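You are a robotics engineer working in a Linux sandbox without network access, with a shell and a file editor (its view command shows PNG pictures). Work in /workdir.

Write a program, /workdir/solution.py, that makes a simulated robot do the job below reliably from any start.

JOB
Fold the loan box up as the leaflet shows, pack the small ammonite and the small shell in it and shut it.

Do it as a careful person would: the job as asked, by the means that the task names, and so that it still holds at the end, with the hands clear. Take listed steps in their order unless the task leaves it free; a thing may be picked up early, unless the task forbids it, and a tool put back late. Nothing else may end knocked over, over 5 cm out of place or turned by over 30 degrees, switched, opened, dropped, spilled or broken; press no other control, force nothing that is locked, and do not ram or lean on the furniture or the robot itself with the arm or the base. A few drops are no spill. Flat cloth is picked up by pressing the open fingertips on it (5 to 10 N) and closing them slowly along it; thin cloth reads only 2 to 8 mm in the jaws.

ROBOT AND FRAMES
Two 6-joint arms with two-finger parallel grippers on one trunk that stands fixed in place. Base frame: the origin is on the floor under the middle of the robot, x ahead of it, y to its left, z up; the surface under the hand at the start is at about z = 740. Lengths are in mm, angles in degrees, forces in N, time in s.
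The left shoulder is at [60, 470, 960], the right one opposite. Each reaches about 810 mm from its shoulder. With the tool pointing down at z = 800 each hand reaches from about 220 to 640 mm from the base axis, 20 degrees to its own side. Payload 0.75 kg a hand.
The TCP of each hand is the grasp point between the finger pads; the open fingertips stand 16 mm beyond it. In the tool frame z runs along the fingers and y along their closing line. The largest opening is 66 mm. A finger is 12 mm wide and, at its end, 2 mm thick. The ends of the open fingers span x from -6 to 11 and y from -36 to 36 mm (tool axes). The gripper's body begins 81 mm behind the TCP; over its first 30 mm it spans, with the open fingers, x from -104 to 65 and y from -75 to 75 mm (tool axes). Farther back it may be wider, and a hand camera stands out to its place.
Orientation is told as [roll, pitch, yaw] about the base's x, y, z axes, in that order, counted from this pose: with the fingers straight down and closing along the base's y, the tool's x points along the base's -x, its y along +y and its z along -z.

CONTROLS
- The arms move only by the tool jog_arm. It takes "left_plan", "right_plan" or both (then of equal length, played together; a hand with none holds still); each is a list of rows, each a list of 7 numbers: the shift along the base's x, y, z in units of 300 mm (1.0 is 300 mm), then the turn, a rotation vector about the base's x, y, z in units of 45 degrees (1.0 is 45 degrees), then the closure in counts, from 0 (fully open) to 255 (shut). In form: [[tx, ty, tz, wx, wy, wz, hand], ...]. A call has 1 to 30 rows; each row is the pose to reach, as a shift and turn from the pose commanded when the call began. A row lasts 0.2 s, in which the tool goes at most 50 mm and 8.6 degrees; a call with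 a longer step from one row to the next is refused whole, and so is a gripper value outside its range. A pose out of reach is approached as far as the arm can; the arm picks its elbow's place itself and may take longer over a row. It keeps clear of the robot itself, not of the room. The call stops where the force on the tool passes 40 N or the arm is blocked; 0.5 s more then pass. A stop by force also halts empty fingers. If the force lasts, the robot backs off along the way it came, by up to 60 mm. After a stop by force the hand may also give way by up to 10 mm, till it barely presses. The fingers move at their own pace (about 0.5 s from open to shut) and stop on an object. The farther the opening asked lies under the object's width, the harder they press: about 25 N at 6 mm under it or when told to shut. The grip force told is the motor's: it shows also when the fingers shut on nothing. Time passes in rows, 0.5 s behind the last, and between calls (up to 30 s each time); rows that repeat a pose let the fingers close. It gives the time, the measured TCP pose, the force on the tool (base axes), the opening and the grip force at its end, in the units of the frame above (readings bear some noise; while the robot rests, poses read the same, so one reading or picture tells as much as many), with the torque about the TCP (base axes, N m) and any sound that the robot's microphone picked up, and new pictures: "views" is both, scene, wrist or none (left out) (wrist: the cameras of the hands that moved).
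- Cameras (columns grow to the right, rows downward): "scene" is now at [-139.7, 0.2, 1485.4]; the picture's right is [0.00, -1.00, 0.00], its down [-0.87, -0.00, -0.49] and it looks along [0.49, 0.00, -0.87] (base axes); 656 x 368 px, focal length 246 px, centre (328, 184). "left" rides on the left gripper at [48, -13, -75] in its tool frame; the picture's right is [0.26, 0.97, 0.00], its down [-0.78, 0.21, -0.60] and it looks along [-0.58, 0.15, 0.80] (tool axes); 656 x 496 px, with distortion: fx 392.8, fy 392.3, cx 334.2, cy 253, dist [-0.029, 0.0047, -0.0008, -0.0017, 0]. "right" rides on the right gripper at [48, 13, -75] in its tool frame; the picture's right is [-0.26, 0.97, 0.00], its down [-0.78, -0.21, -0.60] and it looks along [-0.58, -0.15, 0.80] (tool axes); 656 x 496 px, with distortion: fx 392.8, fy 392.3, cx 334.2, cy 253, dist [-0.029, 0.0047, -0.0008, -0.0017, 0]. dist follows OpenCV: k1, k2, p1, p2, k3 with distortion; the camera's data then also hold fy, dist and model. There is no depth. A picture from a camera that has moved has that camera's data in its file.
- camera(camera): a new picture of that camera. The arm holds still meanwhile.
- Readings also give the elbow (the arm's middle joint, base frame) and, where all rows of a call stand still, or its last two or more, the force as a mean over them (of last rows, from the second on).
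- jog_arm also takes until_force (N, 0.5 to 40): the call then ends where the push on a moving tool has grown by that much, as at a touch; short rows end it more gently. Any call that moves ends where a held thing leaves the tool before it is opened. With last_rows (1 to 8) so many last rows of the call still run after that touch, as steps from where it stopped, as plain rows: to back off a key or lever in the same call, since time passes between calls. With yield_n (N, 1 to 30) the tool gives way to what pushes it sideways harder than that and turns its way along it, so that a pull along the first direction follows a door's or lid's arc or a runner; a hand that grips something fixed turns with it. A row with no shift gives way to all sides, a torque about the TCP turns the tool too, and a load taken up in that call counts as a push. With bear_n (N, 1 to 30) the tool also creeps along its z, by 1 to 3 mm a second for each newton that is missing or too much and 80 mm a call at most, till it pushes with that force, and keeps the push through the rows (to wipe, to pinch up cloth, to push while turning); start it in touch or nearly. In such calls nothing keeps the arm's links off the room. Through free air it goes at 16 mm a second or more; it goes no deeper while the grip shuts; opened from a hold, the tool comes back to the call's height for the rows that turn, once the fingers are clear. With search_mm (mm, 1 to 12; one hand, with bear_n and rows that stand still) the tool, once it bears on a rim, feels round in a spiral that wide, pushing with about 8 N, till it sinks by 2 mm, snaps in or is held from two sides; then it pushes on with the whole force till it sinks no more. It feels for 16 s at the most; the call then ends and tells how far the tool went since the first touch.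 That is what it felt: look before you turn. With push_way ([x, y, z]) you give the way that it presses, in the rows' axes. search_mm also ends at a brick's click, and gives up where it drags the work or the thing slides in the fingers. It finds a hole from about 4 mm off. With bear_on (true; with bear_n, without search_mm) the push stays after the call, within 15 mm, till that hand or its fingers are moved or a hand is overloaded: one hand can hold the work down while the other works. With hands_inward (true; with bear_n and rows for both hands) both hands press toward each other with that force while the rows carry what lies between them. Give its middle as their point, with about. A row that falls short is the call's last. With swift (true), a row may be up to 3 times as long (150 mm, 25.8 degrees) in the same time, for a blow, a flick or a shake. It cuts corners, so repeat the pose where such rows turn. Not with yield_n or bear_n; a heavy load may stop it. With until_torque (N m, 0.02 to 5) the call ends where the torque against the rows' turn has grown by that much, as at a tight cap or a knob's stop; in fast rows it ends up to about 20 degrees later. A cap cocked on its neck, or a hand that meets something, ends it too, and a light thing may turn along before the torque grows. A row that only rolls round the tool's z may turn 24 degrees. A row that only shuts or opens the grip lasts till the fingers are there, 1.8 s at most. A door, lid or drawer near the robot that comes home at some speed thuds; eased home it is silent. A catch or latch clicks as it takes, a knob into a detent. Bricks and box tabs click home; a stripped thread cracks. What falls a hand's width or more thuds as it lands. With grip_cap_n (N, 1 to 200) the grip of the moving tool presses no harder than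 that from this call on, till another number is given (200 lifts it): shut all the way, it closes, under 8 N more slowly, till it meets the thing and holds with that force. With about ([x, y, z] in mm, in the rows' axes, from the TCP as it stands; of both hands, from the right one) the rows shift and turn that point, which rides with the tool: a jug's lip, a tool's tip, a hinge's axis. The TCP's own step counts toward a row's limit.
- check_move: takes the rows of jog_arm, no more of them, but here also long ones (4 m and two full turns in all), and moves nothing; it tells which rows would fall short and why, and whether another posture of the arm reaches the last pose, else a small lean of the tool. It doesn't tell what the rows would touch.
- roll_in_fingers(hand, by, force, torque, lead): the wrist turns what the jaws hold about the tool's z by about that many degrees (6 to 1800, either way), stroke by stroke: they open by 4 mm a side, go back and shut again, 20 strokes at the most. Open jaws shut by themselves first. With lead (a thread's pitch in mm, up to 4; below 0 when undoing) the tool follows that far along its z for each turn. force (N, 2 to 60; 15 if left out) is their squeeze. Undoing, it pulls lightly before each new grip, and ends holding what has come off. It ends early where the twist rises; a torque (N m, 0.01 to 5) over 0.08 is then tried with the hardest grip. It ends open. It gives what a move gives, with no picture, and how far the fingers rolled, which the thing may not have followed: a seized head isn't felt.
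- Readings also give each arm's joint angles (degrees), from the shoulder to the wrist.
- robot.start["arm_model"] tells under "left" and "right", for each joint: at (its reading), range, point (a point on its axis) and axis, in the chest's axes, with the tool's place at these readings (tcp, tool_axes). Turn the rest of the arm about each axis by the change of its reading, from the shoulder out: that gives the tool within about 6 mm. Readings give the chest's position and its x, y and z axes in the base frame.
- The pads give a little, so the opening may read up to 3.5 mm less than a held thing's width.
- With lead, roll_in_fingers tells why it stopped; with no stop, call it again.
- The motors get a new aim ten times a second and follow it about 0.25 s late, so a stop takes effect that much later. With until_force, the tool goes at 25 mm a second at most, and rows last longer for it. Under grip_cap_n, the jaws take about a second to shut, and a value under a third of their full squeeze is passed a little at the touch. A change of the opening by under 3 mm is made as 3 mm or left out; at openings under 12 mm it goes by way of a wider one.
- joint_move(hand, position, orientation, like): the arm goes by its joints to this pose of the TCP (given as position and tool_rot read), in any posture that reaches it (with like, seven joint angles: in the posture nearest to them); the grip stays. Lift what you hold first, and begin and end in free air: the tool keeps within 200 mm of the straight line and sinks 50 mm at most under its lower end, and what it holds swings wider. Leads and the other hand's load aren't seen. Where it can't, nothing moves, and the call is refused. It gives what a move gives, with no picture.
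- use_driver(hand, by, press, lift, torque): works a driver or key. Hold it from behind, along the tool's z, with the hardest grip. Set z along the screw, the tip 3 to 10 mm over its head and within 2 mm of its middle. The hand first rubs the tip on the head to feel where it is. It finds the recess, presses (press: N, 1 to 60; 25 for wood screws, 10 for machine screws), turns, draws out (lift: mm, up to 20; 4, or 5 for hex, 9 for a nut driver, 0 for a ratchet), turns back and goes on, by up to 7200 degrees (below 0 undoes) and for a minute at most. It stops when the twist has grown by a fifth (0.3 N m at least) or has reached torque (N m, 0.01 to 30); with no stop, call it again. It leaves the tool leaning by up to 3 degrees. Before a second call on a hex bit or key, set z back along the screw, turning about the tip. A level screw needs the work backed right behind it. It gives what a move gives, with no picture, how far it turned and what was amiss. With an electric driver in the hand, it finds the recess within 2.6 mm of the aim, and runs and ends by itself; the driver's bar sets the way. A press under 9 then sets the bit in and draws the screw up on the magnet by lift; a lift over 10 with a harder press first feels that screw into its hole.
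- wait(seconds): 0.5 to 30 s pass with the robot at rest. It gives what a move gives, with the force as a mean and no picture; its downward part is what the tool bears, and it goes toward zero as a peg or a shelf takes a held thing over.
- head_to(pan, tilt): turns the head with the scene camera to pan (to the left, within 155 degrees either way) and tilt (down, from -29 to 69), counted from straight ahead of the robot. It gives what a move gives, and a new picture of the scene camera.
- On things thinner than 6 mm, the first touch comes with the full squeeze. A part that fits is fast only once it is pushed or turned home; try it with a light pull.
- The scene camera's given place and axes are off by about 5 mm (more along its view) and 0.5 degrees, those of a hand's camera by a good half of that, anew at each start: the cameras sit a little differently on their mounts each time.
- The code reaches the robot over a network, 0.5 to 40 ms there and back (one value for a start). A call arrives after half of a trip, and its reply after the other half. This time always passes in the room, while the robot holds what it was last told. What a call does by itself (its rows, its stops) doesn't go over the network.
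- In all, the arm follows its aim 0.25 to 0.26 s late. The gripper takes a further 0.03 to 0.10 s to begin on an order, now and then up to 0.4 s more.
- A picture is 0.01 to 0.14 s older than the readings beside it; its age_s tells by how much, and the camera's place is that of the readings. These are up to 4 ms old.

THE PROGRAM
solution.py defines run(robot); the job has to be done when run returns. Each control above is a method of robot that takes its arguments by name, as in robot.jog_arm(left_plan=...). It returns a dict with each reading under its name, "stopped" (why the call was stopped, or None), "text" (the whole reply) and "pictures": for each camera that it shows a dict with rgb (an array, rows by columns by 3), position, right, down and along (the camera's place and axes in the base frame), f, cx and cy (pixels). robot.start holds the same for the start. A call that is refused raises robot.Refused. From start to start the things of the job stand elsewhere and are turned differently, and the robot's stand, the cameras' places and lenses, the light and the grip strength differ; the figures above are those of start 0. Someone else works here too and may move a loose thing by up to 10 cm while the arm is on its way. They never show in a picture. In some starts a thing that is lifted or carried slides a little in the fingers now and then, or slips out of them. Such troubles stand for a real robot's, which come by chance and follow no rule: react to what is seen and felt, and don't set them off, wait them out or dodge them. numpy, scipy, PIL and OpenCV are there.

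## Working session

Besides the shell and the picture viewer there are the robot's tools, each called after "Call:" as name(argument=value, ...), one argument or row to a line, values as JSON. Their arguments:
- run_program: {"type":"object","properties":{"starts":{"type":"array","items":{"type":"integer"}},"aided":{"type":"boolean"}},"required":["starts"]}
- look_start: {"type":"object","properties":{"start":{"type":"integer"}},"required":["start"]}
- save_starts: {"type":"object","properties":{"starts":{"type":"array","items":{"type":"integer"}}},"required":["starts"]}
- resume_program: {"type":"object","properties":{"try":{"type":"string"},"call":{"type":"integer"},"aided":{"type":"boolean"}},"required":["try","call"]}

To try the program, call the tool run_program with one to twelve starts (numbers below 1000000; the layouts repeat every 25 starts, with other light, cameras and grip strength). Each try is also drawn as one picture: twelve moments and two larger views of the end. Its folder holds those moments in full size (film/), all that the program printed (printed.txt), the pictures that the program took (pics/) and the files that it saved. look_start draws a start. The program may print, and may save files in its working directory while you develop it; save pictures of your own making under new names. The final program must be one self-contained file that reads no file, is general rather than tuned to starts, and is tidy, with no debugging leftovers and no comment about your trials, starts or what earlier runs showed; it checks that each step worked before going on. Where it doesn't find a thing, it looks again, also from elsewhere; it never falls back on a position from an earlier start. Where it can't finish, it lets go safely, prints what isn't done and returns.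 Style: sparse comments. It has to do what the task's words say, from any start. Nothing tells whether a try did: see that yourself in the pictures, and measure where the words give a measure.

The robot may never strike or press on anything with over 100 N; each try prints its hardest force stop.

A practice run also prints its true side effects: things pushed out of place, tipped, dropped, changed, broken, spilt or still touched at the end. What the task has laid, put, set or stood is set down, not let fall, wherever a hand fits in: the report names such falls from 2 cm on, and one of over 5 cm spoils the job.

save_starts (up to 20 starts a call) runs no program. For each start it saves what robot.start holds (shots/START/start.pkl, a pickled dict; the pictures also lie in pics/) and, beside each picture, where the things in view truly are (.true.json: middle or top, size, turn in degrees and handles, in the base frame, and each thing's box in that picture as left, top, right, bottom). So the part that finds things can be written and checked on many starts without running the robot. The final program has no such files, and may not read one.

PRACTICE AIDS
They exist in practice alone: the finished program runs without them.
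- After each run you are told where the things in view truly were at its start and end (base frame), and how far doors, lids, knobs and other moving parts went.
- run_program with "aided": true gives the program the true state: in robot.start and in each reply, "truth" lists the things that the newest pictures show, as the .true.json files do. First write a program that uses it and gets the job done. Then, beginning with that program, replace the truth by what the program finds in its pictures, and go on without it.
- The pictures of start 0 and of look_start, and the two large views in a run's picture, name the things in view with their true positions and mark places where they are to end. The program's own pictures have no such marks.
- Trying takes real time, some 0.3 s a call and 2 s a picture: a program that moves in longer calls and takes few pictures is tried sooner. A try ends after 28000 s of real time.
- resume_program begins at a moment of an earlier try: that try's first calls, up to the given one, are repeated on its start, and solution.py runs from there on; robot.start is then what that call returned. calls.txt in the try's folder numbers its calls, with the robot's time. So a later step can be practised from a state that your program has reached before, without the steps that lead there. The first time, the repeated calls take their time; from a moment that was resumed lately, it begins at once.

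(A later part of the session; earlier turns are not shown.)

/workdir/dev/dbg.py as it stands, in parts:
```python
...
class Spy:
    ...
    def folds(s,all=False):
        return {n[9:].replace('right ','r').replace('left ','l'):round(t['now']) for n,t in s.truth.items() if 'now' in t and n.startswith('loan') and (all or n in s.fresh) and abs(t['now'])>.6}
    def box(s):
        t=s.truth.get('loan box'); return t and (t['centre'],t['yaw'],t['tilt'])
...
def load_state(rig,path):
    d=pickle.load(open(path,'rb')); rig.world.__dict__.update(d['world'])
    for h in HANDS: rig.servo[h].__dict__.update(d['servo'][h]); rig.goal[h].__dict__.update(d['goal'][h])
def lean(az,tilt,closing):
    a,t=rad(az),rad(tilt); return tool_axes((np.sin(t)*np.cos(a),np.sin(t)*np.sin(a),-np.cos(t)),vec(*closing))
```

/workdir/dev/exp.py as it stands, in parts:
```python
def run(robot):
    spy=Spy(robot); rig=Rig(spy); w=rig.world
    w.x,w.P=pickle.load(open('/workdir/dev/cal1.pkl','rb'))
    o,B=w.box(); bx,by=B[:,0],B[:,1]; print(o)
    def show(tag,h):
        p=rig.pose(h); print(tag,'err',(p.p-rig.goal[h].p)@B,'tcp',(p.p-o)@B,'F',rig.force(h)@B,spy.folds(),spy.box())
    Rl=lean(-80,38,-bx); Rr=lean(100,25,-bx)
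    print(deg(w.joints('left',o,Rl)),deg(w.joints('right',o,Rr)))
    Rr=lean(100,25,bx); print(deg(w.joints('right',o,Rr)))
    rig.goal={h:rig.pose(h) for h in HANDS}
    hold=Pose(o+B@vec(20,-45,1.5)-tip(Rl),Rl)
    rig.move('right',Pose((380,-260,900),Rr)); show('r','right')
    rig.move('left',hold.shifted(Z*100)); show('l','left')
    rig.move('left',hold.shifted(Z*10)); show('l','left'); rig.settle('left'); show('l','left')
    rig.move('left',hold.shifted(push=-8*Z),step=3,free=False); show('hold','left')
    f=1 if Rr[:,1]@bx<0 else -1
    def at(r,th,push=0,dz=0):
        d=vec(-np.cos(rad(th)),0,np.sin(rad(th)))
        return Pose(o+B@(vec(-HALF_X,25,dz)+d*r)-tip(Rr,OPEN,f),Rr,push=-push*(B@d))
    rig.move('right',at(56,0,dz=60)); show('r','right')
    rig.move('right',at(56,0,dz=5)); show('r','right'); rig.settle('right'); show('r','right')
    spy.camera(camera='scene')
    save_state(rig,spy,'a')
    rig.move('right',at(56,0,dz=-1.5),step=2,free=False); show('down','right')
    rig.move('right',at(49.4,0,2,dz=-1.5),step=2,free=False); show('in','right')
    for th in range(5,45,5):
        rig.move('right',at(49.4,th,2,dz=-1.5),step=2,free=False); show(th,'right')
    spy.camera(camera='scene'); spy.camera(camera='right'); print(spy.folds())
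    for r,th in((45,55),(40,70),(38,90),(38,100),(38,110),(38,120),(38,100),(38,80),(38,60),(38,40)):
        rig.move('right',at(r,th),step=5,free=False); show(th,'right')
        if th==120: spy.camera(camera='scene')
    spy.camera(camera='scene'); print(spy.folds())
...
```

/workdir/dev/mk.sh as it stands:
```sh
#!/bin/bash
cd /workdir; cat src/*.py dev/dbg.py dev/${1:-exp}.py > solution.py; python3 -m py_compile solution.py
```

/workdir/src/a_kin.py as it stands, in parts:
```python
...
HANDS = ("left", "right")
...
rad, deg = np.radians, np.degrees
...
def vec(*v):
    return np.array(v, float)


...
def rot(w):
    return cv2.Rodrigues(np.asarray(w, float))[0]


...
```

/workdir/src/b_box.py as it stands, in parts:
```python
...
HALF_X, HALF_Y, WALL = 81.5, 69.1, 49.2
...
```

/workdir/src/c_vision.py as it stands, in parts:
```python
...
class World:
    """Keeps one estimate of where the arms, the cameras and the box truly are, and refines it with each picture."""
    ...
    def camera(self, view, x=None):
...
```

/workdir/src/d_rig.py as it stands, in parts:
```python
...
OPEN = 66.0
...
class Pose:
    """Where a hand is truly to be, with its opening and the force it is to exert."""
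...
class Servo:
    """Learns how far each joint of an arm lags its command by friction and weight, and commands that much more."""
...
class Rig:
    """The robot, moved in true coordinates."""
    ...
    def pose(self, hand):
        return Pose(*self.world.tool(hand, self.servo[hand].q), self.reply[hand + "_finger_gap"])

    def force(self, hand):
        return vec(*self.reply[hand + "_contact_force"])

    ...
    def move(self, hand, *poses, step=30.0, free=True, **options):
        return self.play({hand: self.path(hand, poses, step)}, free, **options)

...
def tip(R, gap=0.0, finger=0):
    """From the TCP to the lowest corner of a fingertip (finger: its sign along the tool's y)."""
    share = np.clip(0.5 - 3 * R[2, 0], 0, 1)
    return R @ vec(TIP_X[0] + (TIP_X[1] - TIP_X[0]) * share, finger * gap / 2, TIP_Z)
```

Call:
run_program(
  starts=[1],
  aided=true,
)

```text
start 1: the program ran to its end; ended at 63 s after 41 calls; force stops 0; side effects: loan box is still touched; picture: runs/006_start1/film.png
truly, at the start (base frame, mm): loan box middle [360.0, -92.0, 741.0], turned -170.0 degrees; small ammonite middle [420.0, 243.0, 751.0], turned -99.0 degrees; loan box inside top [360.0, -94.0, 743.0], turned -170.0 degrees; small shell middle [359.0, 117.0, 751.0], turned 174.0 degrees; loan box right side middle [255.0, -110.0, 741.0], turned to -0.0 degrees (shut 90.0, open 0.0); loan box back wall middle [376.0, -184.0, 741.0], turned to -0.0 degrees (shut 90.0, open 0.0); loan box front wall middle [343.0, 1.0, 741.0], turned to -0.0 degrees (shut 90.0, open 0.0); loan box right back ear middle [271.0, -202.0, 741.0], turned to 0.0 degrees (shut 90.0, open 0.0); loan box wall top middle [339.0, 28.0, 741.0], turned to -0.0 degrees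 (shut 90.0, open 0.0); loan box right front ear middle [239.0, -17.0, 741.0], turned to -0.0 degrees (shut 90.0, open 0.0); loan box left side middle [464.0, -73.0, 741.0], turned to -0.0 degrees (shut 90.0, open 0.0); loan box inner wall middle [334.0, 55.0, 741.0], turned to 0.0 degrees (shut 90.0, open 0.0); loan box left back ear middle [480.0, -165.0, 741.0], turned to 0.0 degrees (shut 90.0, open 0.0); loan box left front ear middle [448.0, 20.0, 741.0], turned to -0.0 degrees (shut 90.0, open 0.0); loan box lid middle [391.0, -271.0, 741.0], turned to 0.0 degrees (shut 90.0, open 0.0); loan box right lid wing middle [298.0, -291.0, 741.0], turned to 0.0 degrees (shut 90.0, open 0.0)
truly, at the end (base frame, mm): loan box middle [361.0, -93.0, 741.0], turned -170.0 degrees; small ammonite middle [420.0, 243.0, 751.0], turned -99.0 degrees; loan box inside top [361.0, -95.0, 743.0], turned -170.0 degrees; small shell middle [359.0, 117.0, 751.0], turned 174.0 degrees; loan box front wall middle [344.0, -1.0, 742.0], turned to 0.0 degrees (shut 90.0, open 0.0); loan box left side middle [465.0, -75.0, 741.0], turned to -0.0 degrees (shut 90.0, open 0.0); loan box wall top middle [339.0, 27.0, 742.0], turned to -0.0 degrees (shut 90.0, open 0.0); loan box left back ear middle [481.0, -166.0, 742.0], turned to 0.0 degrees (shut 90.0, open 0.0); loan box right front ear middle [240.0, -18.0, 742.0], turned to 0.0 degrees (shut 90.0, open 0.0); loan box right side middle [256.0, -112.0, 742.0], turned to 0.0 degrees (shut 90.0, open 0.0); loan box inner wall middle [335.0, 54.0, 742.0], turned to -0.0 degrees (shut 90.0, open 0.0); loan box back wall middle [377.0, -186.0, 741.0], turned to 0.0 degrees (shut 90.0, open 0.0); loan box left front ear middle [448.0,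 19.0, 742.0], turned to 0.0 degrees (shut 90.0, open 0.0); loan box right back ear middle [273.0, -204.0, 742.0], turned to 0.0 degrees (shut 90.0, open 0.0); loan box left lid wing middle [487.0, -259.0, 742.0], turned to 0.0 degrees (shut 90.0, open 0.0); loan box lid middle [393.0, -273.0, 741.0], turned to -0.0 degrees (shut 90.0, open 0.0)
truly, parts that move: loan box right side turns from 90 (shut) to 0 (open) degrees: -0 at the start, -0 to -0 on the way, 0 at the end; loan box back wall turns from 90 (shut) to 0 (open) degrees: -0 at the start, -0 to -0 on the way, 0 at the end; loan box front wall turns from 90 (shut) to 0 (open) degrees: -0 at the start, -0 to -0 on the way, 0 at the end; loan box right back ear turns from 90 (shut) to 0 (open) degrees: 0 at the start, 0 to 0 on the way, 0 at the end; loan box wall top turns from 90 (shut) to 0 (open) degrees: -0 at the start, -0 to -0 on the way, -0 at the end; loan box right front ear turns from 90 (shut) to 0 (open) degrees: -0 at the start, -0 to -0 on the way, 0 at the end; loan box left side turns from 90 (shut) to 0 (open) degrees: -0 at the start, -0 to -0 on the way, -0 at the end; loan box inner wall turns from 90 (shut) to 0 (open) degrees: 0 at the start, 0 to 0 on the way, -0 at the end
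7] tcp [-106.1   22.7   80. ] F [2.9 0.9 0.8] {} ([360.0, -93.0, 741.0], -170.0, 0)
r err [1.7 0.1 0.9] tcp [-102.8   23.9   23.2] F [-0.8  0.5  1. ] {} ([360.0, -93.0, 741.0], -170.0, 0)
r err [ 0.4  0.2 -1.4] tcp [-104.1   24.    21. ] F [-3.  -1.4 -1.4] {} ([360.0, -93.0, 741.0], -170.0, 0)
   [15] taken
STATE a call 15
down err [-1.9 -1.3  4.1] tcp [-106.3   22.4   20. ] F [4.4 2.8 5.6] {} ([360.0, -93.0, 741.0], -170.0, 0)
in err [-4.2 -0.5  5. ] tcp [-102.1   23.2   20.8] F [-4.4 -1.1  1.9] {} ([360.0, -93.0, 741.0], -170.0, 0)
5 err [-0.  -0.1  0. ] tcp [-97.8  23.6  20.2] F [-3.3 -2.1 -1.2] {} ([360.0, -93.0, 741.0], -170.0, 0)
10 err [ 3.2  0.3 -3.3] tcp [-93.9  24.   21.1] F [-3.3 -1.1 -1.7] {} ([360.0, -93.0, 741.0], -170.0, 0)
15 err [ 2.3  1.  -2.8] tcp [-93.9  24.8  25.8] F [-3.4 -1.4 -1.8] {} ([360.0, -93.0, 741.0], -170.0, 0)
20 err [ 2.7  2.6 -3. ] tcp [-92.2  26.3  29.8] F [-4.1 -1.3 -0.7] {} ([360.0, -93.0, 741.0], -170.0, 0)
25 err [ 2.5  0.1 -3.5] tcp [-90.8  23.8  33.2] F [-3.7 -1.3 -1.2] {} ([360.0, -93.0, 741.0], -170.0, 0)
30 err [ 2.5  0.4 -4.3] tcp [-88.8  24.1  36.2] F [-3.9 -1.6 -2. ] {} ([360.0, -93.0, 741.0], -170.0, 0)
35 err [ 2.3  1.2 -3.4] tcp [-86.6  24.9  40.8] F [-3.2 -1.  -1.2] {} ([361.0, -93.0, 741.0], -170.0, 0)
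40 err [ 3.6  1.2 -4.9] tcp [-82.7  24.9  42.7] F [-2.6 -1.1 -2. ] {} ([361.0, -93.0, 741.0], -170.0, 0)
   [26] taken
   [27] taken
{}
55 err [-1.8  0.3 -1.3] tcp [-76.1  24.1  52.9] F [-3.6 -2.6 -1.4] {} ([361.0, -93.0, 741.0], -170.0, 0)
70 err [-1.1 -0.2 -1.1] tcp [-63.3  23.5  53.9] F [-3.7 -1.5 -1. ] {} ([361.0, -93.0, 741.0], -170.0, 0)
90 err [-1.5  1.  -0.6] tcp [-50.   24.7  54.8] F [-3.9 -1.9 -1.2] {} ([361.0, -93.0, 741.0], -170.0, 0)
100 err [-1.9  0.1 -0.8] tcp [-43.8  23.9  54. ] F [-2.8 -0.3 -1.9] {} ([361.0, -93.0, 741.0], -170.0, 0)
110 err [-2.   0.7 -0.2] tcp [-37.5  24.4  52.9] F [-2.6 -1.7 -1.3] {} ([361.0, -93.0, 741.0], -170.0, 0)
120 err [-2.2  0.5 -0.2] tcp [-31.7  24.2  50.1] F [-3.4 -1.8 -0.6] {} ([361.0, -93.0, 741.0], -170.0, 0)
   [34] taken
100 err [ 1.4 -0.3 -3.5] tcp [-40.5  23.4  51.3] F [2.3 0.9 1. ] {} ([361.0, -93.0, 741.0], -170.0, 0)
80 err [ 0.7  1.1 -1.5] tcp [-54.4  24.8  53.3] F [2.4 0.7 1.1] {} ([361.0, -93.0, 741.0], -170.0, 0)
60 err [ 0.6 -0.2 -2.3] tcp [-66.9  23.5  47.9] F [2.9 0.2 0. ] {} ([361.0, -93.0, 741.0], -170.0, 0)
40 err [ 0.2 -0.  -1.2] tcp [-77.4  23.7  40.6] F [2.9 1.2 0.5] {} ([361.0, -93.0, 741.0], -170.0, 0)
   [39] taken
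{}
   [41] taken
{}
```

```bash
cd /workdir && head -30 runs/006_start1/printed.txt; ls runs/006_start1/pics runs/006_start1/film
```

```text
[361.7 -92.9 741.5]
[ 56.3  56.2  70.1  41.3  24.6 -54.9] [41.8 40.  99.8 42.8 34.1 89.4]
[ 41.8  40.   99.8  42.8  34.1 -90.6]
r err [ 0.7 -0.3 -1.1] tcp [ 11.8 167.4 157.4] F [-2.4 -1.1  0.3] {} ([360.0, -92.0, 741.0], -170.0, 0)
l err [-0.6 -0.6 -1.2] tcp [ 19.4 -48.2 117.5] F [ 0.8 -2.6  1. ] {} ([360.0, -92.0, 741.0], -170.0, 0)
l err [-0.5  0.8  0.1] tcp [ 19.5 -46.9  28.8] F [ 0.8 -1.3  0.9] {} ([360.0, -92.0, 741.0], -170.0, 0)
l err [-0.1 -0.1  0.3] tcp [ 19.9 -47.7  29. ] F [-0.2 -0.8 -1.7] {} ([360.0, -92.0, 741.0], -170.0, 0)
hold err [1.1 0.4 1. ] tcp [ 21.1 -47.2  19.8] F [ 1.7 -5.1 13.1] {} ([360.0, -93.0, 741.0], -170.0, 0)
r err [-1.6 -1.1  2.7] tcp [-106.1   22.7   80. ] F [2.9 0.9 0.8] {} ([360.0, -93.0, 741.0], -170.0, 0)
r err [1.7 0.1 0.9] tcp [-102.8   23.9   23.2] F [-0.8  0.5  1. ] {} ([360.0, -93.0, 741.0], -170.0, 0)
r err [ 0.4  0.2 -1.4] tcp [-104.1   24.    21. ] F [-3.  -1.4 -1.4] {} ([360.0, -93.0, 741.0], -170.0, 0)
   [15] taken
STATE a call 15
down err [-1.9 -1.3  4.1] tcp [-106.3   22.4   20. ] F [4.4 2.8 5.6] {} ([360.0, -93.0, 741.0], -170.0, 0)
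in err [-4.2 -0.5  5. ] tcp [-102.1   23.2   20.8] F [-4.4 -1.1  1.9] {} ([360.0, -93.0, 741.0], -170.0, 0)
5 err [-0.  -0.1  0. ] tcp [-97.8  23.6  20.2] F [-3.3 -2.1 -1.2] {} ([360.0, -93.0, 741.0], -170.0, 0)
10 err [ 3.2  0.3 -3.3] tcp [-93.9  24.   21.1] F [-3.3 -1.1 -1.7] {} ([360.0, -93.0, 741.0], -170.0, 0)
15 err [ 2.3  1.  -2.8] tcp [-93.9  24.8  25.8] F [-3.4 -1.4 -1.8] {} ([360.0, -93.0, 741.0], -170.0, 0)
20 err [ 2.7  2.6 -3. ] tcp [-92.2  26.3  29.8] F [-4.1 -1.3 -0.7] {} ([360.0, -93.0, 741.0], -170.0, 0)
25 err [ 2.5  0.1 -3.5] tcp [-90.8  23.8  33.2] F [-3.7 -1.3 -1.2] {} ([360.0, -93.0, 741.0], -170.0, 0)
30 err [ 2.5  0.4 -4.3] tcp [-88.8  24.1  36.2] F [-3.9 -1.6 -2. ] {} ([360.0, -93.0, 741.0], -170.0, 0)
35 err [ 2.3  1.2 -3.4] tcp [-86.6  24.9  40.8] F [-3.2 -1.  -1.2] {} ([361.0, -93.0, 741.0], -170.0, 0)
40 err [ 3.6  1.2 -4.9] tcp [-82.7  24.9  42.7] F [-2.6 -1.1 -2. ] {} ([361.0, -93.0, 741.0], -170.0, 0)
   [26] taken
   [27] taken
{}
55 err [-1.8  0.3 -1.3] tcp [-76.1  24.1  52.9] F [-3.6 -2.6 -1.4] {} ([361.0, -93.0, 741.0], -170.0, 0)
70 err [-1.1 -0.2 -1.1] tcp [-63.3  23.5  53.9] F [-3.7 -1.5 -1. ] {} ([361.0, -93.0, 741.0], -170.0, 0)
90 err [-1.5  1.  -0.6] tcp [-50.   24.7  54.8] F [-3.9 -1.9 -1.2] {} ([361.0, -93.0, 741.0], -170.0, 0)
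100 err [-1.9  0.1 -0.8] tcp [-43.8  23.9  54. ] F [-2.8 -0.3 -1.9] {} ([361.0, -93.0, 741.0], -170.0, 0)
runs/006_start1/film:
00_0s.png
01_9s.png
02_14s.png
03_20s.png
04_25s.png
05_30s.png
06_32s.png
07_37s.png
08_38s.png
09_63s.png
10_63s.png
11_63s.png

runs/006_start1/pics:
000_left.json
000_left.png
000_right.json
000_right.png
000_scene.json
000_scene.png
018_scene.json
018_scene.png
031_scene.json
031_scene.png
032_right.json
032_right.png
040_scene.json
040_scene.png
045_scene.json
045_scene.png
048_scene.json
048_scene.png
```

View /workdir/runs/006_start1/film.png

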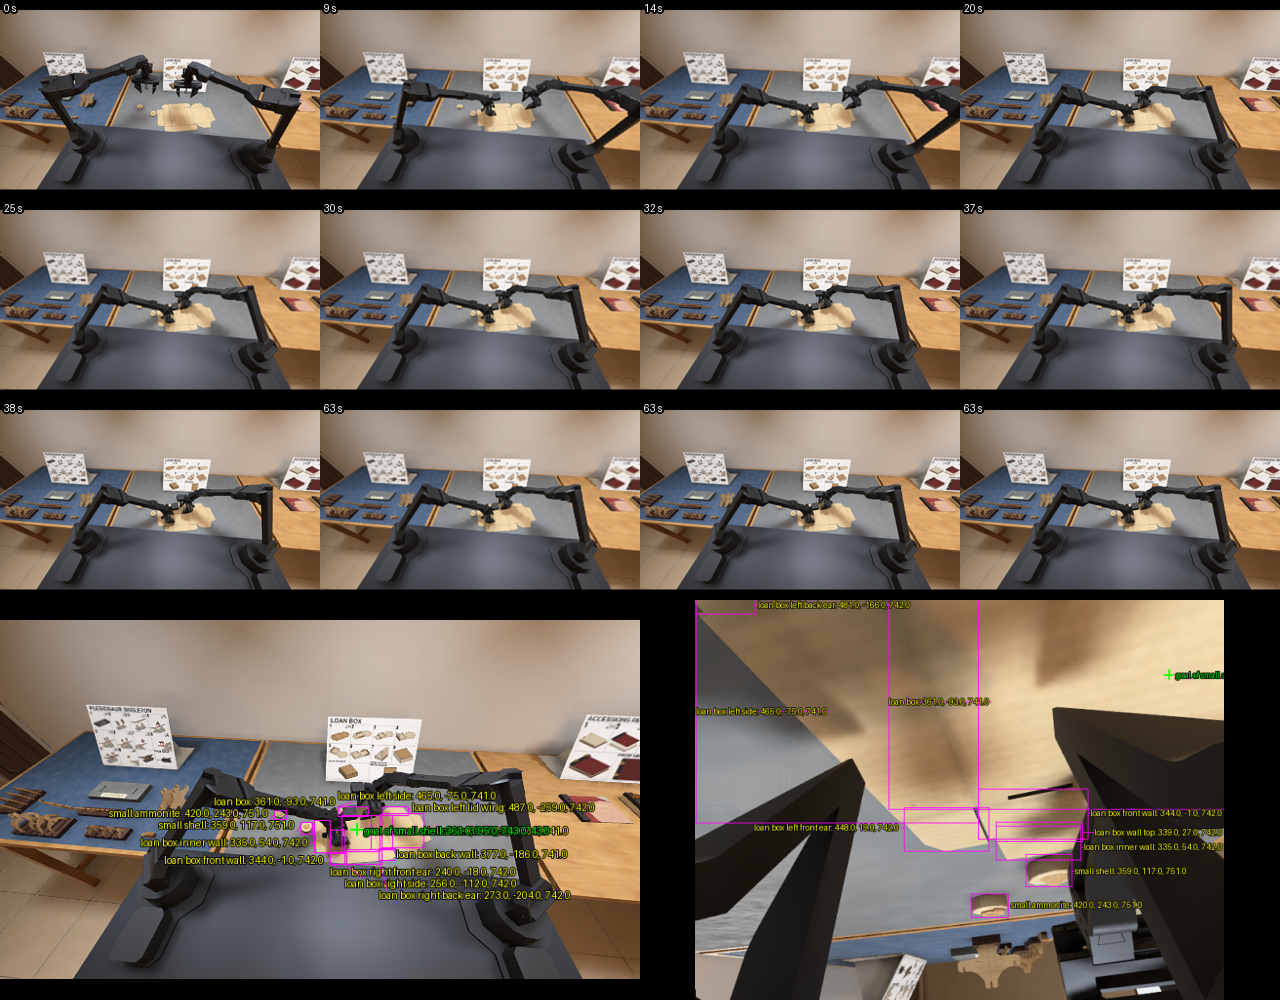

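```bash
cd /workdir && python3 - <<'E'
s=open('dev/exp.py').read()
s=s.replace("Rr=lean(100,25,bx); print","Rr=rot(-by*rad(20))@lean(100,25,bx); print(Rr[:,2]@B,Rr[:,1]@B); print")
s=s.replace("rig.move('right',at(56,0,dz=-1.5),step=2,free=False)","rig.move('right',at(56,0,dz=-2.5),step=2,free=False)")
open('dev/exp.py','w').write(s)
E
dev/mk.sh
```

```text
(no output)
```

Call:
run_program(
  starts=[1],
  aided=true,
)

```text
start 1: the program ran to its end; ended at 63 s after 41 calls; force stops 0; side effects: loan box is still touched; picture: runs/007_start1/film.png
truly, at the start (base frame, mm): loan box middle [360.0, -92.0, 741.0], turned -170.0 degrees; small ammonite middle [420.0, 243.0, 751.0], turned -99.0 degrees; loan box inside top [360.0, -94.0, 743.0], turned -170.0 degrees; small shell middle [359.0, 117.0, 751.0], turned 174.0 degrees; loan box right side middle [255.0, -110.0, 741.0], turned to -0.0 degrees (shut 90.0, open 0.0); loan box back wall middle [376.0, -184.0, 741.0], turned to -0.0 degrees (shut 90.0, open 0.0); loan box front wall middle [343.0, 1.0, 741.0], turned to -0.0 degrees (shut 90.0, open 0.0); loan box right back ear middle [271.0, -202.0, 741.0], turned to 0.0 degrees (shut 90.0, open 0.0); loan box wall top middle [339.0, 28.0, 741.0], turned to -0.0 degrees (shut 90.0, open 0.0); loan box right front ear middle [239.0, -17.0, 741.0], turned to -0.0 degrees (shut 90.0, open 0.0); loan box left side middle [464.0, -73.0, 741.0], turned to -0.0 degrees (shut 90.0, open 0.0); loan box inner wall middle [334.0, 55.0, 741.0], turned to 0.0 degrees (shut 90.0, open 0.0); loan box left back ear middle [480.0, -165.0, 741.0], turned to 0.0 degrees (shut 90.0, open 0.0); loan box left front ear middle [448.0, 20.0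, 741.0], turned to -0.0 degrees (shut 90.0, open 0.0); loan box lid middle [391.0, -271.0, 741.0], turned to 0.0 degrees (shut 90.0, open 0.0); loan box right lid wing middle [298.0, -291.0, 741.0], turned to 0.0 degrees (shut 90.0, open 0.0)
truly, at the end (base frame, mm): loan box middle [360.0, -94.0, 741.0], turned -170.0 degrees; small ammonite middle [420.0, 243.0, 751.0], turned -99.0 degrees; loan box inside top [360.0, -95.0, 743.0], turned -170.0 degrees; small shell middle [359.0, 117.0, 751.0], turned 174.0 degrees; loan box front wall middle [344.0, -1.0, 741.0], turned to 0.0 degrees (shut 90.0, open 0.0); loan box left side middle [464.0, -76.0, 742.0], turned to 0.7 degrees (shut 90.0, open 0.0); loan box wall top middle [339.0, 26.0, 742.0], turned to -0.0 degrees (shut 90.0, open 0.0); loan box left back ear middle [480.0, -168.0, 742.0], turned to 0.0 degrees (shut 90.0, open 0.0); loan box right front ear middle [239.0, -18.0, 742.0], turned to 0.0 degrees (shut 90.0, open 0.0); loan box right side middle [255.0, -111.0, 742.0], turned to 0.0 degrees (shut 90.0, open 0.0); loan box inner wall middle [335.0, 53.0, 742.0], turned to -0.0 degrees (shut 90.0, open 0.0); loan box back wall middle [376.0, -186.0, 741.0], turned to 0.0 degrees (shut 90.0, open 0.0); loan box left front ear middle [448.0, 18.0, 742.0], turned to 0.0 degrees (shut 90.0, open 0.0); loan box right back ear middle [271.0, -203.0, 742.0], turned to 0.0 degrees (shut 90.0, open 0.0); loan box left lid wing middle [485.0, -260.0, 742.0], turned to 0.0 degrees (shut 90.0, open 0.0); loan box lid middle [390.0, -273.0, 741.0], turned to -0.0 degrees (shut 90.0, open 0.0)
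truly, parts that move: loan box right side turns from 90 (shut) to 0 (open) degrees: -0 at the start, -0 to -0 on the way, 0 at the end; loan box back wall turns from 90 (shut) to 0 (open) degrees: -0 at the start, -0 to -0 on the way, 0 at the end; loan box front wall turns from 90 (shut) to 0 (open) degrees: -0 at the start, -0 to -0 on the way, 0 at the end; loan box right back ear turns from 90 (shut) to 0 (open) degrees: 0 at the start, 0 to 0 on the way, 0 at the end; loan box wall top turns from 90 (shut) to 0 (open) degrees: -0 at the start, -0 to -0 on the way, -0 at the end; loan box right front ear turns from 90 (shut) to 0 (open) degrees: -0 at the start, -0 to -0 on the way, 0 at the end; loan box left side turns from 90 (shut) to 0 (open) degrees: -0 at the start, -0 to 3.2 on the way, 0.7 at the end; loan box inner wall turns from 90 (shut) to 0 (open) degrees: 0 at the start, 0 to 0 on the way, -0 at the end
] tcp [-112.8   23.6   32.8] F [ 0.5  0.3 -0.2] {} ([360.0, -93.0, 741.0], -170.0, 0)
   [15] taken
STATE a call 15
down err [-1.4 -0.8  2.7] tcp [-113.8   23.    27.8] F [5.2 3.9 3.8] {} ([360.0, -93.0, 741.0], -170.0, 0)
in err [-3.   0.7  1.7] tcp [-108.8   24.4   27.8] F [-6.4 -1.6  0.3] {} ([360.0, -93.0, 741.0], -170.0, 0)
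5 err [ 0.5 -1.  -2.3] tcp [-105.2   22.7   28.1] F [-6.2 -3.  -2.1] {} ([360.0, -93.0, 741.0], -170.0, 0)
10 err [ 0.4 -0.3 -4.1] tcp [-104.7   23.4   30.6] F [-8.2 -3.4 -3.1] {'lside': 3} ([360.0, -93.0, 741.0], -170.0, 0)
15 err [ 2.3  0.8 -4.2] tcp [-101.8   24.5   34.7] F [-4.4 -1.7 -2.6] {'lside': 1} ([360.0, -93.0, 741.0], -170.0, 0)
20 err [ 1.4 -0.5 -4.4] tcp [-101.4   23.2   38.6] F [-4.9 -1.9 -1.4] {'lside': 1} ([360.0, -93.0, 741.0], -170.0, 0)
25 err [ 1.3 -0.2 -5.2] tcp [-99.9  23.5  41.8] F [-4.9 -2.4 -1.2] {'lside': 1} ([360.0, -93.0, 741.0], -170.0, 0)
30 err [ 1.3  0.7 -6. ] tcp [-97.9  24.4  44.8] F [-4.8 -1.7 -1.1] {'lside': 1} ([360.0, -93.0, 741.0], -170.0, 0)
35 err [ 1.6  0.2 -5.1] tcp [-95.3  23.9  49.3] F [-4.5 -1.5 -2.8] {'lside': 1} ([360.0, -93.0, 741.0], -170.0, 0)
40 err [ 1.8  1.3 -6.3] tcp [-92.5  25.   51.5] F [-4.6 -1.2 -2. ] {'lside': 1} ([360.0, -93.0, 741.0], -170.0, 0)
   [26] taken
   [27] taken
{'lside': 1}
55 err [-1.8  0.8 -3.2] tcp [-84.   24.5  61.3] F [-4.  -1.4 -1.6] {'lside': 1} ([360.0, -93.0, 741.0], -170.0, 0)
70 err [-1.6  0.7 -2.8] tcp [-71.7  24.4  62.4] F [-5.  -1.2 -2.1] {'lside': 1} ([360.0, -93.0, 741.0], -170.0, 0)
90 err [-1.4  1.2 -2.4] tcp [-57.8  24.9  63.2] F [-4.3 -1.  -1.4] {'lside': 1} ([360.0, -93.0, 741.0], -170.0, 0)
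100 err [-1.7  1.1 -2.7] tcp [-51.5  24.9  62.3] F [-4.3 -1.8 -0. ] {'lside': 1} ([360.0, -93.0, 741.0], -170.0, 0)
110 err [-2.1  0.3 -1.9] tcp [-45.6  24.1  61.4] F [-3.  -1.6 -2.6] {'lside': 1} ([360.0, -93.0, 741.0], -170.0, 0)
120 err [-2.2  0.8 -1.9] tcp [-39.7  24.5  58.6] F [-4.1 -2.  -0.6] {'lside': 1} ([360.0, -93.0, 741.0], -170.0, 0)
   [34] taken
100 err [ 1.4 -0.8 -2.9] tcp [-48.5  22.9  62.1] F [3. 1. 1.] {'lside': 1} ([360.0, -93.0, 741.0], -170.0, 0)
80 err [ 0.   0.2 -0.5] tcp [-63.   23.9  64.5] F [3.2 0.8 1.1] {'lside': 1} ([360.0, -93.0, 741.0], -170.0, 0)
60 err [ 0.7 -0.4 -1.4] tcp [-74.7  23.3  59.1] F [3.9 0.3 0. ] {'lside': 1} ([360.0, -93.0, 741.0], -170.0, 0)
40 err [ 0.4  0.3 -1.4] tcp [-85.1  24.   50.6] F [4.  1.5 0.5] {'lside': 1} ([360.0, -94.0, 741.0], -170.0, 0)
   [39] taken
{'lside': 1}
   [41] taken
{'lside': 1}
```

```bash
cd /workdir; head -16 runs/007_start1/printed.txt
```

```text
[361.7 -92.9 741.5]
[ 56.3  56.2  70.1  41.3  24.6 -54.9] [41.8 40.  99.8 42.8 34.1 89.4]
[ 0.3 -0.4 -0.9] [ 0.9 -0.   0.3]
[ 37.9  48.6  83.9  39.8  59.6 -80.1]
r err [ 1.1 -1.  -2.3] tcp [ 12.2 166.7 156.2] F [ 0.1 -0.7  1.9] {} ([360.0, -92.0, 741.0], -170.0, 0)
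l err [ 0.2 -0.8 -1.8] tcp [ 20.2 -48.4 116.9] F [ 0.9 -2.8  1. ] {} ([360.0, -92.0, 741.0], -170.0, 0)
l err [-0.3  1.2  0.5] tcp [ 19.7 -46.5  29.3] F [ 1.5 -1.7  1.7] {} ([360.0, -92.0, 741.0], -170.0, 0)
l err [-0.6  1.1  1.2] tcp [ 19.4 -46.5  29.9] F [ 1.2 -2.5  0.9] {} ([360.0, -92.0, 741.0], -170.0, 0)
hold err [-0.6  0.1  1.1] tcp [ 19.4 -47.5  19.8] F [ 2.2 -5.  12.8] {} ([360.0, -93.0, 741.0], -170.0, 0)
r err [-1.6 -1.4  4.2] tcp [-114.1   22.3   91.8] F [4.4 1.1 0.1] {} ([360.0, -93.0, 741.0], -170.0, 0)
r err [-1.9  0.2  3.9] tcp [-114.3   23.9   36.5] F [ 1.2  1.2 -0. ] {} ([360.0, -93.0, 741.0], -170.0, 0)
r err [-0.4 -0.1  0.2] tcp [-112.8   23.6   32.8] F [ 0.5  0.3 -0.2] {} ([360.0, -93.0, 741.0], -170.0, 0)
   [15] taken
STATE a call 15
down err [-1.4 -0.8  2.7] tcp [-113.8   23.    27.8] F [5.2 3.9 3.8] {} ([360.0, -93.0, 741.0], -170.0, 0)
in err [-3.   0.7  1.7] tcp [-108.8   24.4   27.8] F [-6.4 -1.6  0.3] {} ([360.0, -93.0, 741.0], -170.0, 0)
```

```bash
cd /workdir && cat > dev/exp.py <<'E'
def run(robot):
    spy=Spy(robot); rig=Rig(spy); w=rig.world
    load_state(rig,'/workdir/runs/007_start1/a.pkl')
    o,B=w.box(); bx,by=B[:,0],B[:,1]
    def show(tag,h='right'):
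        p=rig.pose(h); print(tag,'tip',(p.p+tip(p.R,OPEN,f)-o)@B,'err',(p.p-rig.goal[h].p)@B,'F',rig.force(h)@B,spy.folds(True),spy.box()[0])
    Rr=rig.goal['right'].R
    f=1 if Rr[:,1]@bx<0 else -1
    def at(r,th,push=0,dz=0,down=0):
        d=vec(-np.cos(rad(th)),0,np.sin(rad(th)))
        return Pose(o+B@(vec(-HALF_X,25,dz)+d*r)-tip(Rr,OPEN,f),Rr,push=-push*(B@d)-down*Z)
    rig.move('right',at(54,0,dz=-1.5,down=2),step=2,free=False); show('down')
    rig.move('right',at(49.4,0,8,dz=-1.5,down=2),step=2,free=False); show('in')
    for th in (4,8,12,16,20,25,30):
        rig.move('right',at(49.4,th,8,dz=-1.5),step=2,free=False); show(th)
    spy.camera(camera='right')
    rig.move('right',at(60,20),step=2,free=False); show('off')
    rig.move('right',at(60,5),step=5,free=False); show('off')
    for r,th in((40,8),(40,30),(40,45),(40,20),(40,70),(40,40),(38,90),(38,60),(38,100),(38,70),(38,110),(38,70),(38,120),(38,70),(38,130),(38,70)):
        g=rig.goal['right']; d=(g.p+tip(Rr,OPEN,f)-o)@B-vec(-HALF_X,0,0); t0=deg(np.arctan2(d[2],-d[0]))
        rig.move('right',*[at(r,t) for t in np.linspace(t0,th,int(abs(th-t0)/10)+2)[1:]],step=8,free=False); show(th)
        if th==130: spy.camera(camera='scene')
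    spy.camera(camera='scene'); print(spy.folds(True))
    spy.wait(seconds=20); spy.camera(camera='scene'); print(spy.folds(True))
    pickle.dump(spy.log,open('log.pkl','wb'))
E
dev/mk.sh; tail -n 30 runs/007_start1/calls.txt | cut -c1-100 | head -8
```

```text
12 18.5 s jog_arm
13 19.2 s jog_arm
14 19.9 s jog_arm
15 20.0 s camera
16 21.3 s jog_arm
17 22.6 s jog_arm
18 23.8 s jog_arm
19 24.9 s jog_arm
```

Call:
resume_program(
  try="007_start1",
  call=15,
  aided=true,
)

```text
start 1: the program crashed; ended at 20 s after 0 calls; force stops 0; side effects: loan box is still touched; picture: runs/008_start1/film.png
truly, at the start (base frame, mm): loan box middle [360.0, -92.0, 741.0], turned -170.0 degrees; small ammonite middle [420.0, 243.0, 751.0], turned -99.0 degrees; loan box inside top [360.0, -94.0, 743.0], turned -170.0 degrees; small shell middle [359.0, 117.0, 751.0], turned 174.0 degrees; loan box right side middle [255.0, -110.0, 741.0], turned to -0.0 degrees (shut 90.0, open 0.0); loan box back wall middle [376.0, -184.0, 741.0], turned to -0.0 degrees (shut 90.0, open 0.0); loan box front wall middle [343.0, 1.0, 741.0], turned to -0.0 degrees (shut 90.0, open 0.0); loan box right back ear middle [271.0, -202.0, 741.0], turned to 0.0 degrees (shut 90.0, open 0.0); loan box wall top middle [339.0, 28.0, 741.0], turned to -0.0 degrees (shut 90.0, open 0.0); loan box right front ear middle [239.0, -17.0, 741.0], turned to -0.0 degrees (shut 90.0, open 0.0); loan box left side middle [464.0, -73.0, 741.0], turned to -0.0 degrees (shut 90.0, open 0.0); loan box inner wall middle [334.0, 55.0, 741.0], turned to 0.0 degrees (shut 90.0, open 0.0); loan box left back ear middle [480.0, -165.0, 741.0], turned to 0.0 degrees (shut 90.0, open 0.0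); loan box left front ear middle [448.0, 20.0, 741.0], turned to -0.0 degrees (shut 90.0, open 0.0); loan box lid middle [391.0, -271.0, 741.0], turned to 0.0 degrees (shut 90.0, open 0.0); loan box right lid wing middle [298.0, -291.0, 741.0], turned to 0.0 degrees (shut 90.0, open 0.0)
truly, at the end (base frame, mm): loan box middle [360.0, -93.0, 741.0], turned -170.0 degrees; small ammonite middle [420.0, 243.0, 751.0], turned -99.0 degrees; loan box inside top [360.0, -95.0, 743.0], turned -170.0 degrees; small shell middle [359.0, 117.0, 751.0], turned 174.0 degrees; loan box left side middle [465.0, -74.0, 742.0], turned to 0.0 degrees (shut 90.0, open 0.0); loan box front wall middle [344.0, -1.0, 742.0], turned to 0.0 degrees (shut 90.0, open 0.0); loan box wall top middle [339.0, 27.0, 742.0], turned to -0.0 degrees (shut 90.0, open 0.0); loan box left back ear middle [481.0, -166.0, 742.0], turned to 0.0 degrees (shut 90.0, open 0.0); loan box right front ear middle [239.0, -18.0, 742.0], turned to 0.0 degrees (shut 90.0, open 0.0); loan box right side middle [255.0, -111.0, 742.0], turned to 0.0 degrees (shut 90.0, open 0.0); loan box inner wall middle [334.0, 54.0, 742.0], turned to -0.0 degrees (shut 90.0, open 0.0); loan box left front ear middle [448.0, 19.0, 742.0], turned to 0.0 degrees (shut 90.0, open 0.0); loan box back wall middle [376.0, -185.0, 741.0], turned to 0.0 degrees (shut 90.0, open 0.0); loan box left lid wing middle [486.0, -259.0, 742.0], turned to 0.0 degrees (shut 90.0, open 0.0); loan box right back ear middle [272.0, -203.0, 742.0], turned to 0.0 degrees (shut 90.0, open 0.0); loan box lid middle [392.0, -272.0, 741.0], turned to -0.0 degrees (shut 90.0, open 0.0)
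truly, parts that move: loan box right side turns from 90 (shut) to 0 (open) degrees: -0 at the start, -0 to -0 on the way, 0 at the end; loan box back wall turns from 90 (shut) to 0 (open) degrees: -0 at the start, -0 to -0 on the way, 0 at the end; loan box front wall turns from 90 (shut) to 0 (open) degrees: -0 at the start, -0 to -0 on the way, 0 at the end; loan box right back ear turns from 90 (shut) to 0 (open) degrees: 0 at the start, 0 to 0 on the way, 0 at the end; loan box wall top turns from 90 (shut) to 0 (open) degrees: -0 at the start, -0 to -0 on the way, -0 at the end; loan box right front ear turns from 90 (shut) to 0 (open) degrees: -0 at the start, -0 to -0 on the way, 0 at the end; loan box left side turns from 90 (shut) to 0 (open) degrees: -0 at the start, -0 to -0 on the way, 0 at the end; loan box inner wall turns from 90 (shut) to 0 (open) degrees: 0 at the start, 0 to 0 on the way, -0 at the end
Traceback (most recent call last):
  File "solution.py", line 614, in run
    spy=Spy(robot); rig=Rig(spy); w=rig.world
                        ~~~^^^^^
  File "solution.py", line 521, in __init__
    self.world = World(robot.start)
                 ~~~~~^^^^^^^^^^^^^
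  File "solution.py", line 305, in __init__
    (p, R), (eye, axes) = read_pose(start, hand), View(hand, start, start).given
                                                  ~~~~^^^^^^^^^^^^^^^^^^^^
  File "solution.py", line 202, in __init__
    data = reply["pictures"][name]
           ~~~~~~~~~~~~~~~~~^^^^^^
KeyError: 'left'
```

```bash
cd /workdir && cat >> dev/dbg.py <<'E'
def resume(robot,path):
    spy=Spy(robot); rig=Rig.__new__(Rig); rig.robot=spy; rig.reply=robot.start
    rig.world=World.__new__(World); rig.servo={h:Servo.__new__(Servo) for h in HANDS}; rig.goal={h:Pose.__new__(Pose) for h in HANDS}
    load_state(rig,'/workdir/runs/'+path+'.pkl'); return spy,rig
E
python3 - <<'E'
s=open('/workdir/dev/exp.py').read()
s=s.replace("""    spy=Spy(robot); rig=Rig(spy); w=rig.world
    load_state(rig,'/workdir/runs/007_start1/a.pkl')
""","""    spy,rig=resume(robot,'007_start1/a'); w=rig.world
""")
open('/workdir/dev/exp.py','w').write(s)
E
dev/mk.sh
```

```text
(no output)
```

Call:
resume_program(
  try="007_start1",
  call=15,
  aided=true,
)

```text
start 1: the program ran to its end; ended at 76 s after 32 calls; force stops 0; side effects: loan box is still touched; picture: runs/009_start1/film.png
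truly, at the start (base frame, mm): loan box middle [360.0, -92.0, 741.0], turned -170.0 degrees; small ammonite middle [420.0, 243.0, 751.0], turned -99.0 degrees; loan box inside top [360.0, -94.0, 743.0], turned -170.0 degrees; small shell middle [359.0, 117.0, 751.0], turned 174.0 degrees; loan box right side middle [255.0, -110.0, 741.0], turned to -0.0 degrees (shut 90.0, open 0.0); loan box back wall middle [376.0, -184.0, 741.0], turned to -0.0 degrees (shut 90.0, open 0.0); loan box front wall middle [343.0, 1.0, 741.0], turned to -0.0 degrees (shut 90.0, open 0.0); loan box right back ear middle [271.0, -202.0, 741.0], turned to 0.0 degrees (shut 90.0, open 0.0); loan box wall top middle [339.0, 28.0, 741.0], turned to -0.0 degrees (shut 90.0, open 0.0); loan box right front ear middle [239.0, -17.0, 741.0], turned to -0.0 degrees (shut 90.0, open 0.0); loan box left side middle [464.0, -73.0, 741.0], turned to -0.0 degrees (shut 90.0, open 0.0); loan box inner wall middle [334.0, 55.0, 741.0], turned to 0.0 degrees (shut 90.0, open 0.0); loan box left back ear middle [480.0, -165.0, 741.0], turned to 0.0 degrees (shut 90.0, open 0.0); loan box left front ear middle [448.0, 20.0, 741.0], turned to -0.0 degrees (shut 90.0, open 0.0); loan box lid middle [391.0, -271.0, 741.0], turned to 0.0 degrees (shut 90.0, open 0.0); loan box right lid wing middle [298.0, -291.0, 741.0], turned to 0.0 degrees (shut 90.0, open 0.0)
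truly, at the end (base frame, mm): loan box middle [355.0, -96.0, 741.0], turned -172.0 degrees; small ammonite middle [420.0, 243.0, 751.0], turned -99.0 degrees; loan box inside top [355.0, -98.0, 743.0], turned -172.0 degrees; small shell middle [359.0, 117.0, 751.0], turned 174.0 degrees; loan box front wall middle [342.0, -3.0, 742.0], turned to 0.0 degrees (shut 90.0, open 0.0); loan box left side middle [460.0, -81.0, 742.0], turned to 0.1 degrees (shut 90.0, open 0.0); loan box wall top middle [338.0, 25.0, 742.0], turned to -0.0 degrees (shut 90.0, open 0.0); loan box right front ear middle [236.0, -17.0, 742.0], turned to 0.0 degrees (shut 90.0, open 0.0); loan box right side middle [249.0, -111.0, 742.0], turned to 0.0 degrees (shut 90.0, open 0.0); loan box left back ear middle [472.0, -174.0, 742.0], turned to 0.0 degrees (shut 90.0, open 0.0); loan box inner wall middle [334.0, 52.0, 742.0], turned to -0.0 degrees (shut 90.0, open 0.0); loan box back wall middle [368.0, -189.0, 741.0], turned to 0.0 degrees (shut 90.0, open 0.0); loan box left front ear middle [446.0, 13.0, 742.0], turned to 0.0 degrees (shut 90.0, open 0.0); loan box right back ear middle [263.0, -203.0, 742.0], turned to 0.0 degrees (shut 90.0, open 0.0); loan box left lid wing middle [475.0, -266.0, 742.0], turned to 0.0 degrees (shut 90.0, open 0.0); loan box lid middle [380.0, -276.0, 741.0], turned to -0.0 degrees (shut 90.0, open 0.0)
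truly, parts that move: loan box right side turns from 90 (shut) to 0 (open) degrees: -0 at the start, -0 to -0 on the way, 0 at the end; loan box back wall turns from 90 (shut) to 0 (open) degrees: -0 at the start, -0 to -0 on the way, 0 at the end; loan box front wall turns from 90 (shut) to 0 (open) degrees: -0 at the start, -0 to -0 on the way, 0 at the end; loan box right back ear turns from 90 (shut) to 0 (open) degrees: 0 at the start, 0 to 0 on the way, 0 at the end; loan box wall top turns from 90 (shut) to 0 (open) degrees: -0 at the start, -0 to -0 on the way, -0 at the end; loan box right front ear turns from 90 (shut) to 0 (open) degrees: -0 at the start, -0 to -0 on the way, 0 at the end; loan box left side turns from 90 (shut) to 0 (open) degrees: -0 at the start, -0 to 5.3 on the way, 0.1 at the end; loan box inner wall turns from 90 (shut) to 0 (open) degrees: 0 at the start, 0 to 0 on the way, -0 at the end
6    0.3] err [-2.3  0.8  1.7] F [-7.2 -0.7  3.5] {} [360.0, -93.0, 741.0]
4 tip [-129.9   25.5    0.5] err [ 0.7  0.7 -1.4] F [-9.1  0.3 -0. ] {} [360.0, -93.0, 741.0]
8 tip [-127.7   27.2    0.5] err [ 2.4  2.2 -4.7] F [-8.9 -0.  -0.1] {} [358.0, -94.0, 741.0]
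12 tip [-125.8   29.1    1.2] err [ 3.4  3.9 -7. ] F [-6.3 -0.2 -1.9] {'lside': 1} [356.0, -95.0, 741.0]
16 tip [-125.7   29.2    2.6] err [ 2.7  3.8 -9. ] F [-9.1 -1.7 -2.6] {'lside': 2} [356.0, -95.0, 741.0]
20 tip [-125.2   29.6    4.9] err [  2.3   4.4 -10.1] F [-10.5  -1.5  -2.6] {'lside': 5} [356.0, -95.0, 741.0]
25 tip [-111.2   19.2    7.5] err [ 14.1  -5.5 -11. ] F [-3.2 -2.1 -1.3] {} [354.0, -96.0, 741.0]
30 tip [-111.5   21.4    9.8] err [ 11.9  -3.6 -12.6] F [-4.4 -1.8 -2. ] {} [354.0, -96.0, 741.0]
   [10] taken
off tip [-137.3   25.9   19.8] err [ 0.4  0.8 -0.6] F [4.8 1.2 0.4] {} [354.0, -96.0, 741.0]
off tip [-142.    25.3    4.7] err [-0.7  0.3 -0.6] F [5.  2.2 1.5] {} [354.0, -96.0, 741.0]
8 tip [-123.    26.6    3. ] err [-1.8  1.6 -2.6] F [-5.3 -1.  -1.5] {} [354.0, -96.0, 741.0]
30 tip [-118.3   25.7   18.1] err [-2.2  0.6 -1.8] F [-5.5 -1.2 -1.4] {} [354.0, -96.0, 741.0]
45 tip [-111.4   25.9   25.5] err [-1.5  0.9 -2.9] F [-4.7 -2.1 -2.1] {} [354.0, -96.0, 741.0]
20 tip [-118.3   25.7   13.7] err [0.6 0.6 0.2] F [4.4 1.6 1. ] {} [354.0, -96.0, 741.0]
70 tip [-97.2  26.6  35.2] err [-2.   1.6 -2.4] F [-4.8 -0.7 -0.9] {} [354.0, -96.0, 741.0]
40 tip [-110.7   25.1   23.8] err [ 1.3 -0.  -1.7] F [3.8 1.5 0.1] {} [354.0, -96.0, 741.0]
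90 tip [-83.4  25.1  36.8] err [-1.9  0.  -1.2] F [-3.7 -1.5 -1.3] {} [354.0, -96.0, 741.0]
60 tip [-100.2   24.8   31.4] err [ 0.2 -0.3 -1.4] F [3.6 1.1 1.1] {} [354.0, -96.0, 741.0]
100 tip [-76.6  24.9  35.3] err [-1.7 -0.1 -2.2] F [-4.3 -1.4 -1.7] {} [354.0, -96.0, 741.0]
70 tip [-94.3  24.8  34.2] err [ 0.  -0.3 -1.4] F [4.2 1.4 1.7] {} [354.0, -96.0, 741.0]
110 tip [-70.2  25.7  33.8] err [-1.6  0.7 -2. ] F [-3.4 -2.  -1. ] {} [354.0, -96.0, 741.0]
70 tip [-94.2  24.8  34.3] err [ 0.2 -0.4 -1.4] F [3.2 0.8 0.2] {} [354.0, -96.0, 741.0]
120 tip [-64.8  25.3  30.3] err [-2.3  0.3 -2.5] F [-2.8 -1.9 -1.8] {} [354.0, -96.0, 741.0]
70 tip [-94.1  25.1  35.4] err [ 0.4 -0.1 -0.3] F [ 3.   1.3 -0.4] {} [354.0, -96.0, 741.0]
130 tip [-59.4  26.3  26.9] err [-2.2  1.3 -2.3] F [-2.3 -1.1 -1.1] {} [354.0, -96.0, 741.0]
   [28] taken
70 tip [-93.6  24.6  34.7] err [ 0.8 -0.4 -0.9] F [3.4 1.3 0. ] {} [354.0, -96.0, 741.0]
   [30] taken
{}
   [32] taken
{}
```

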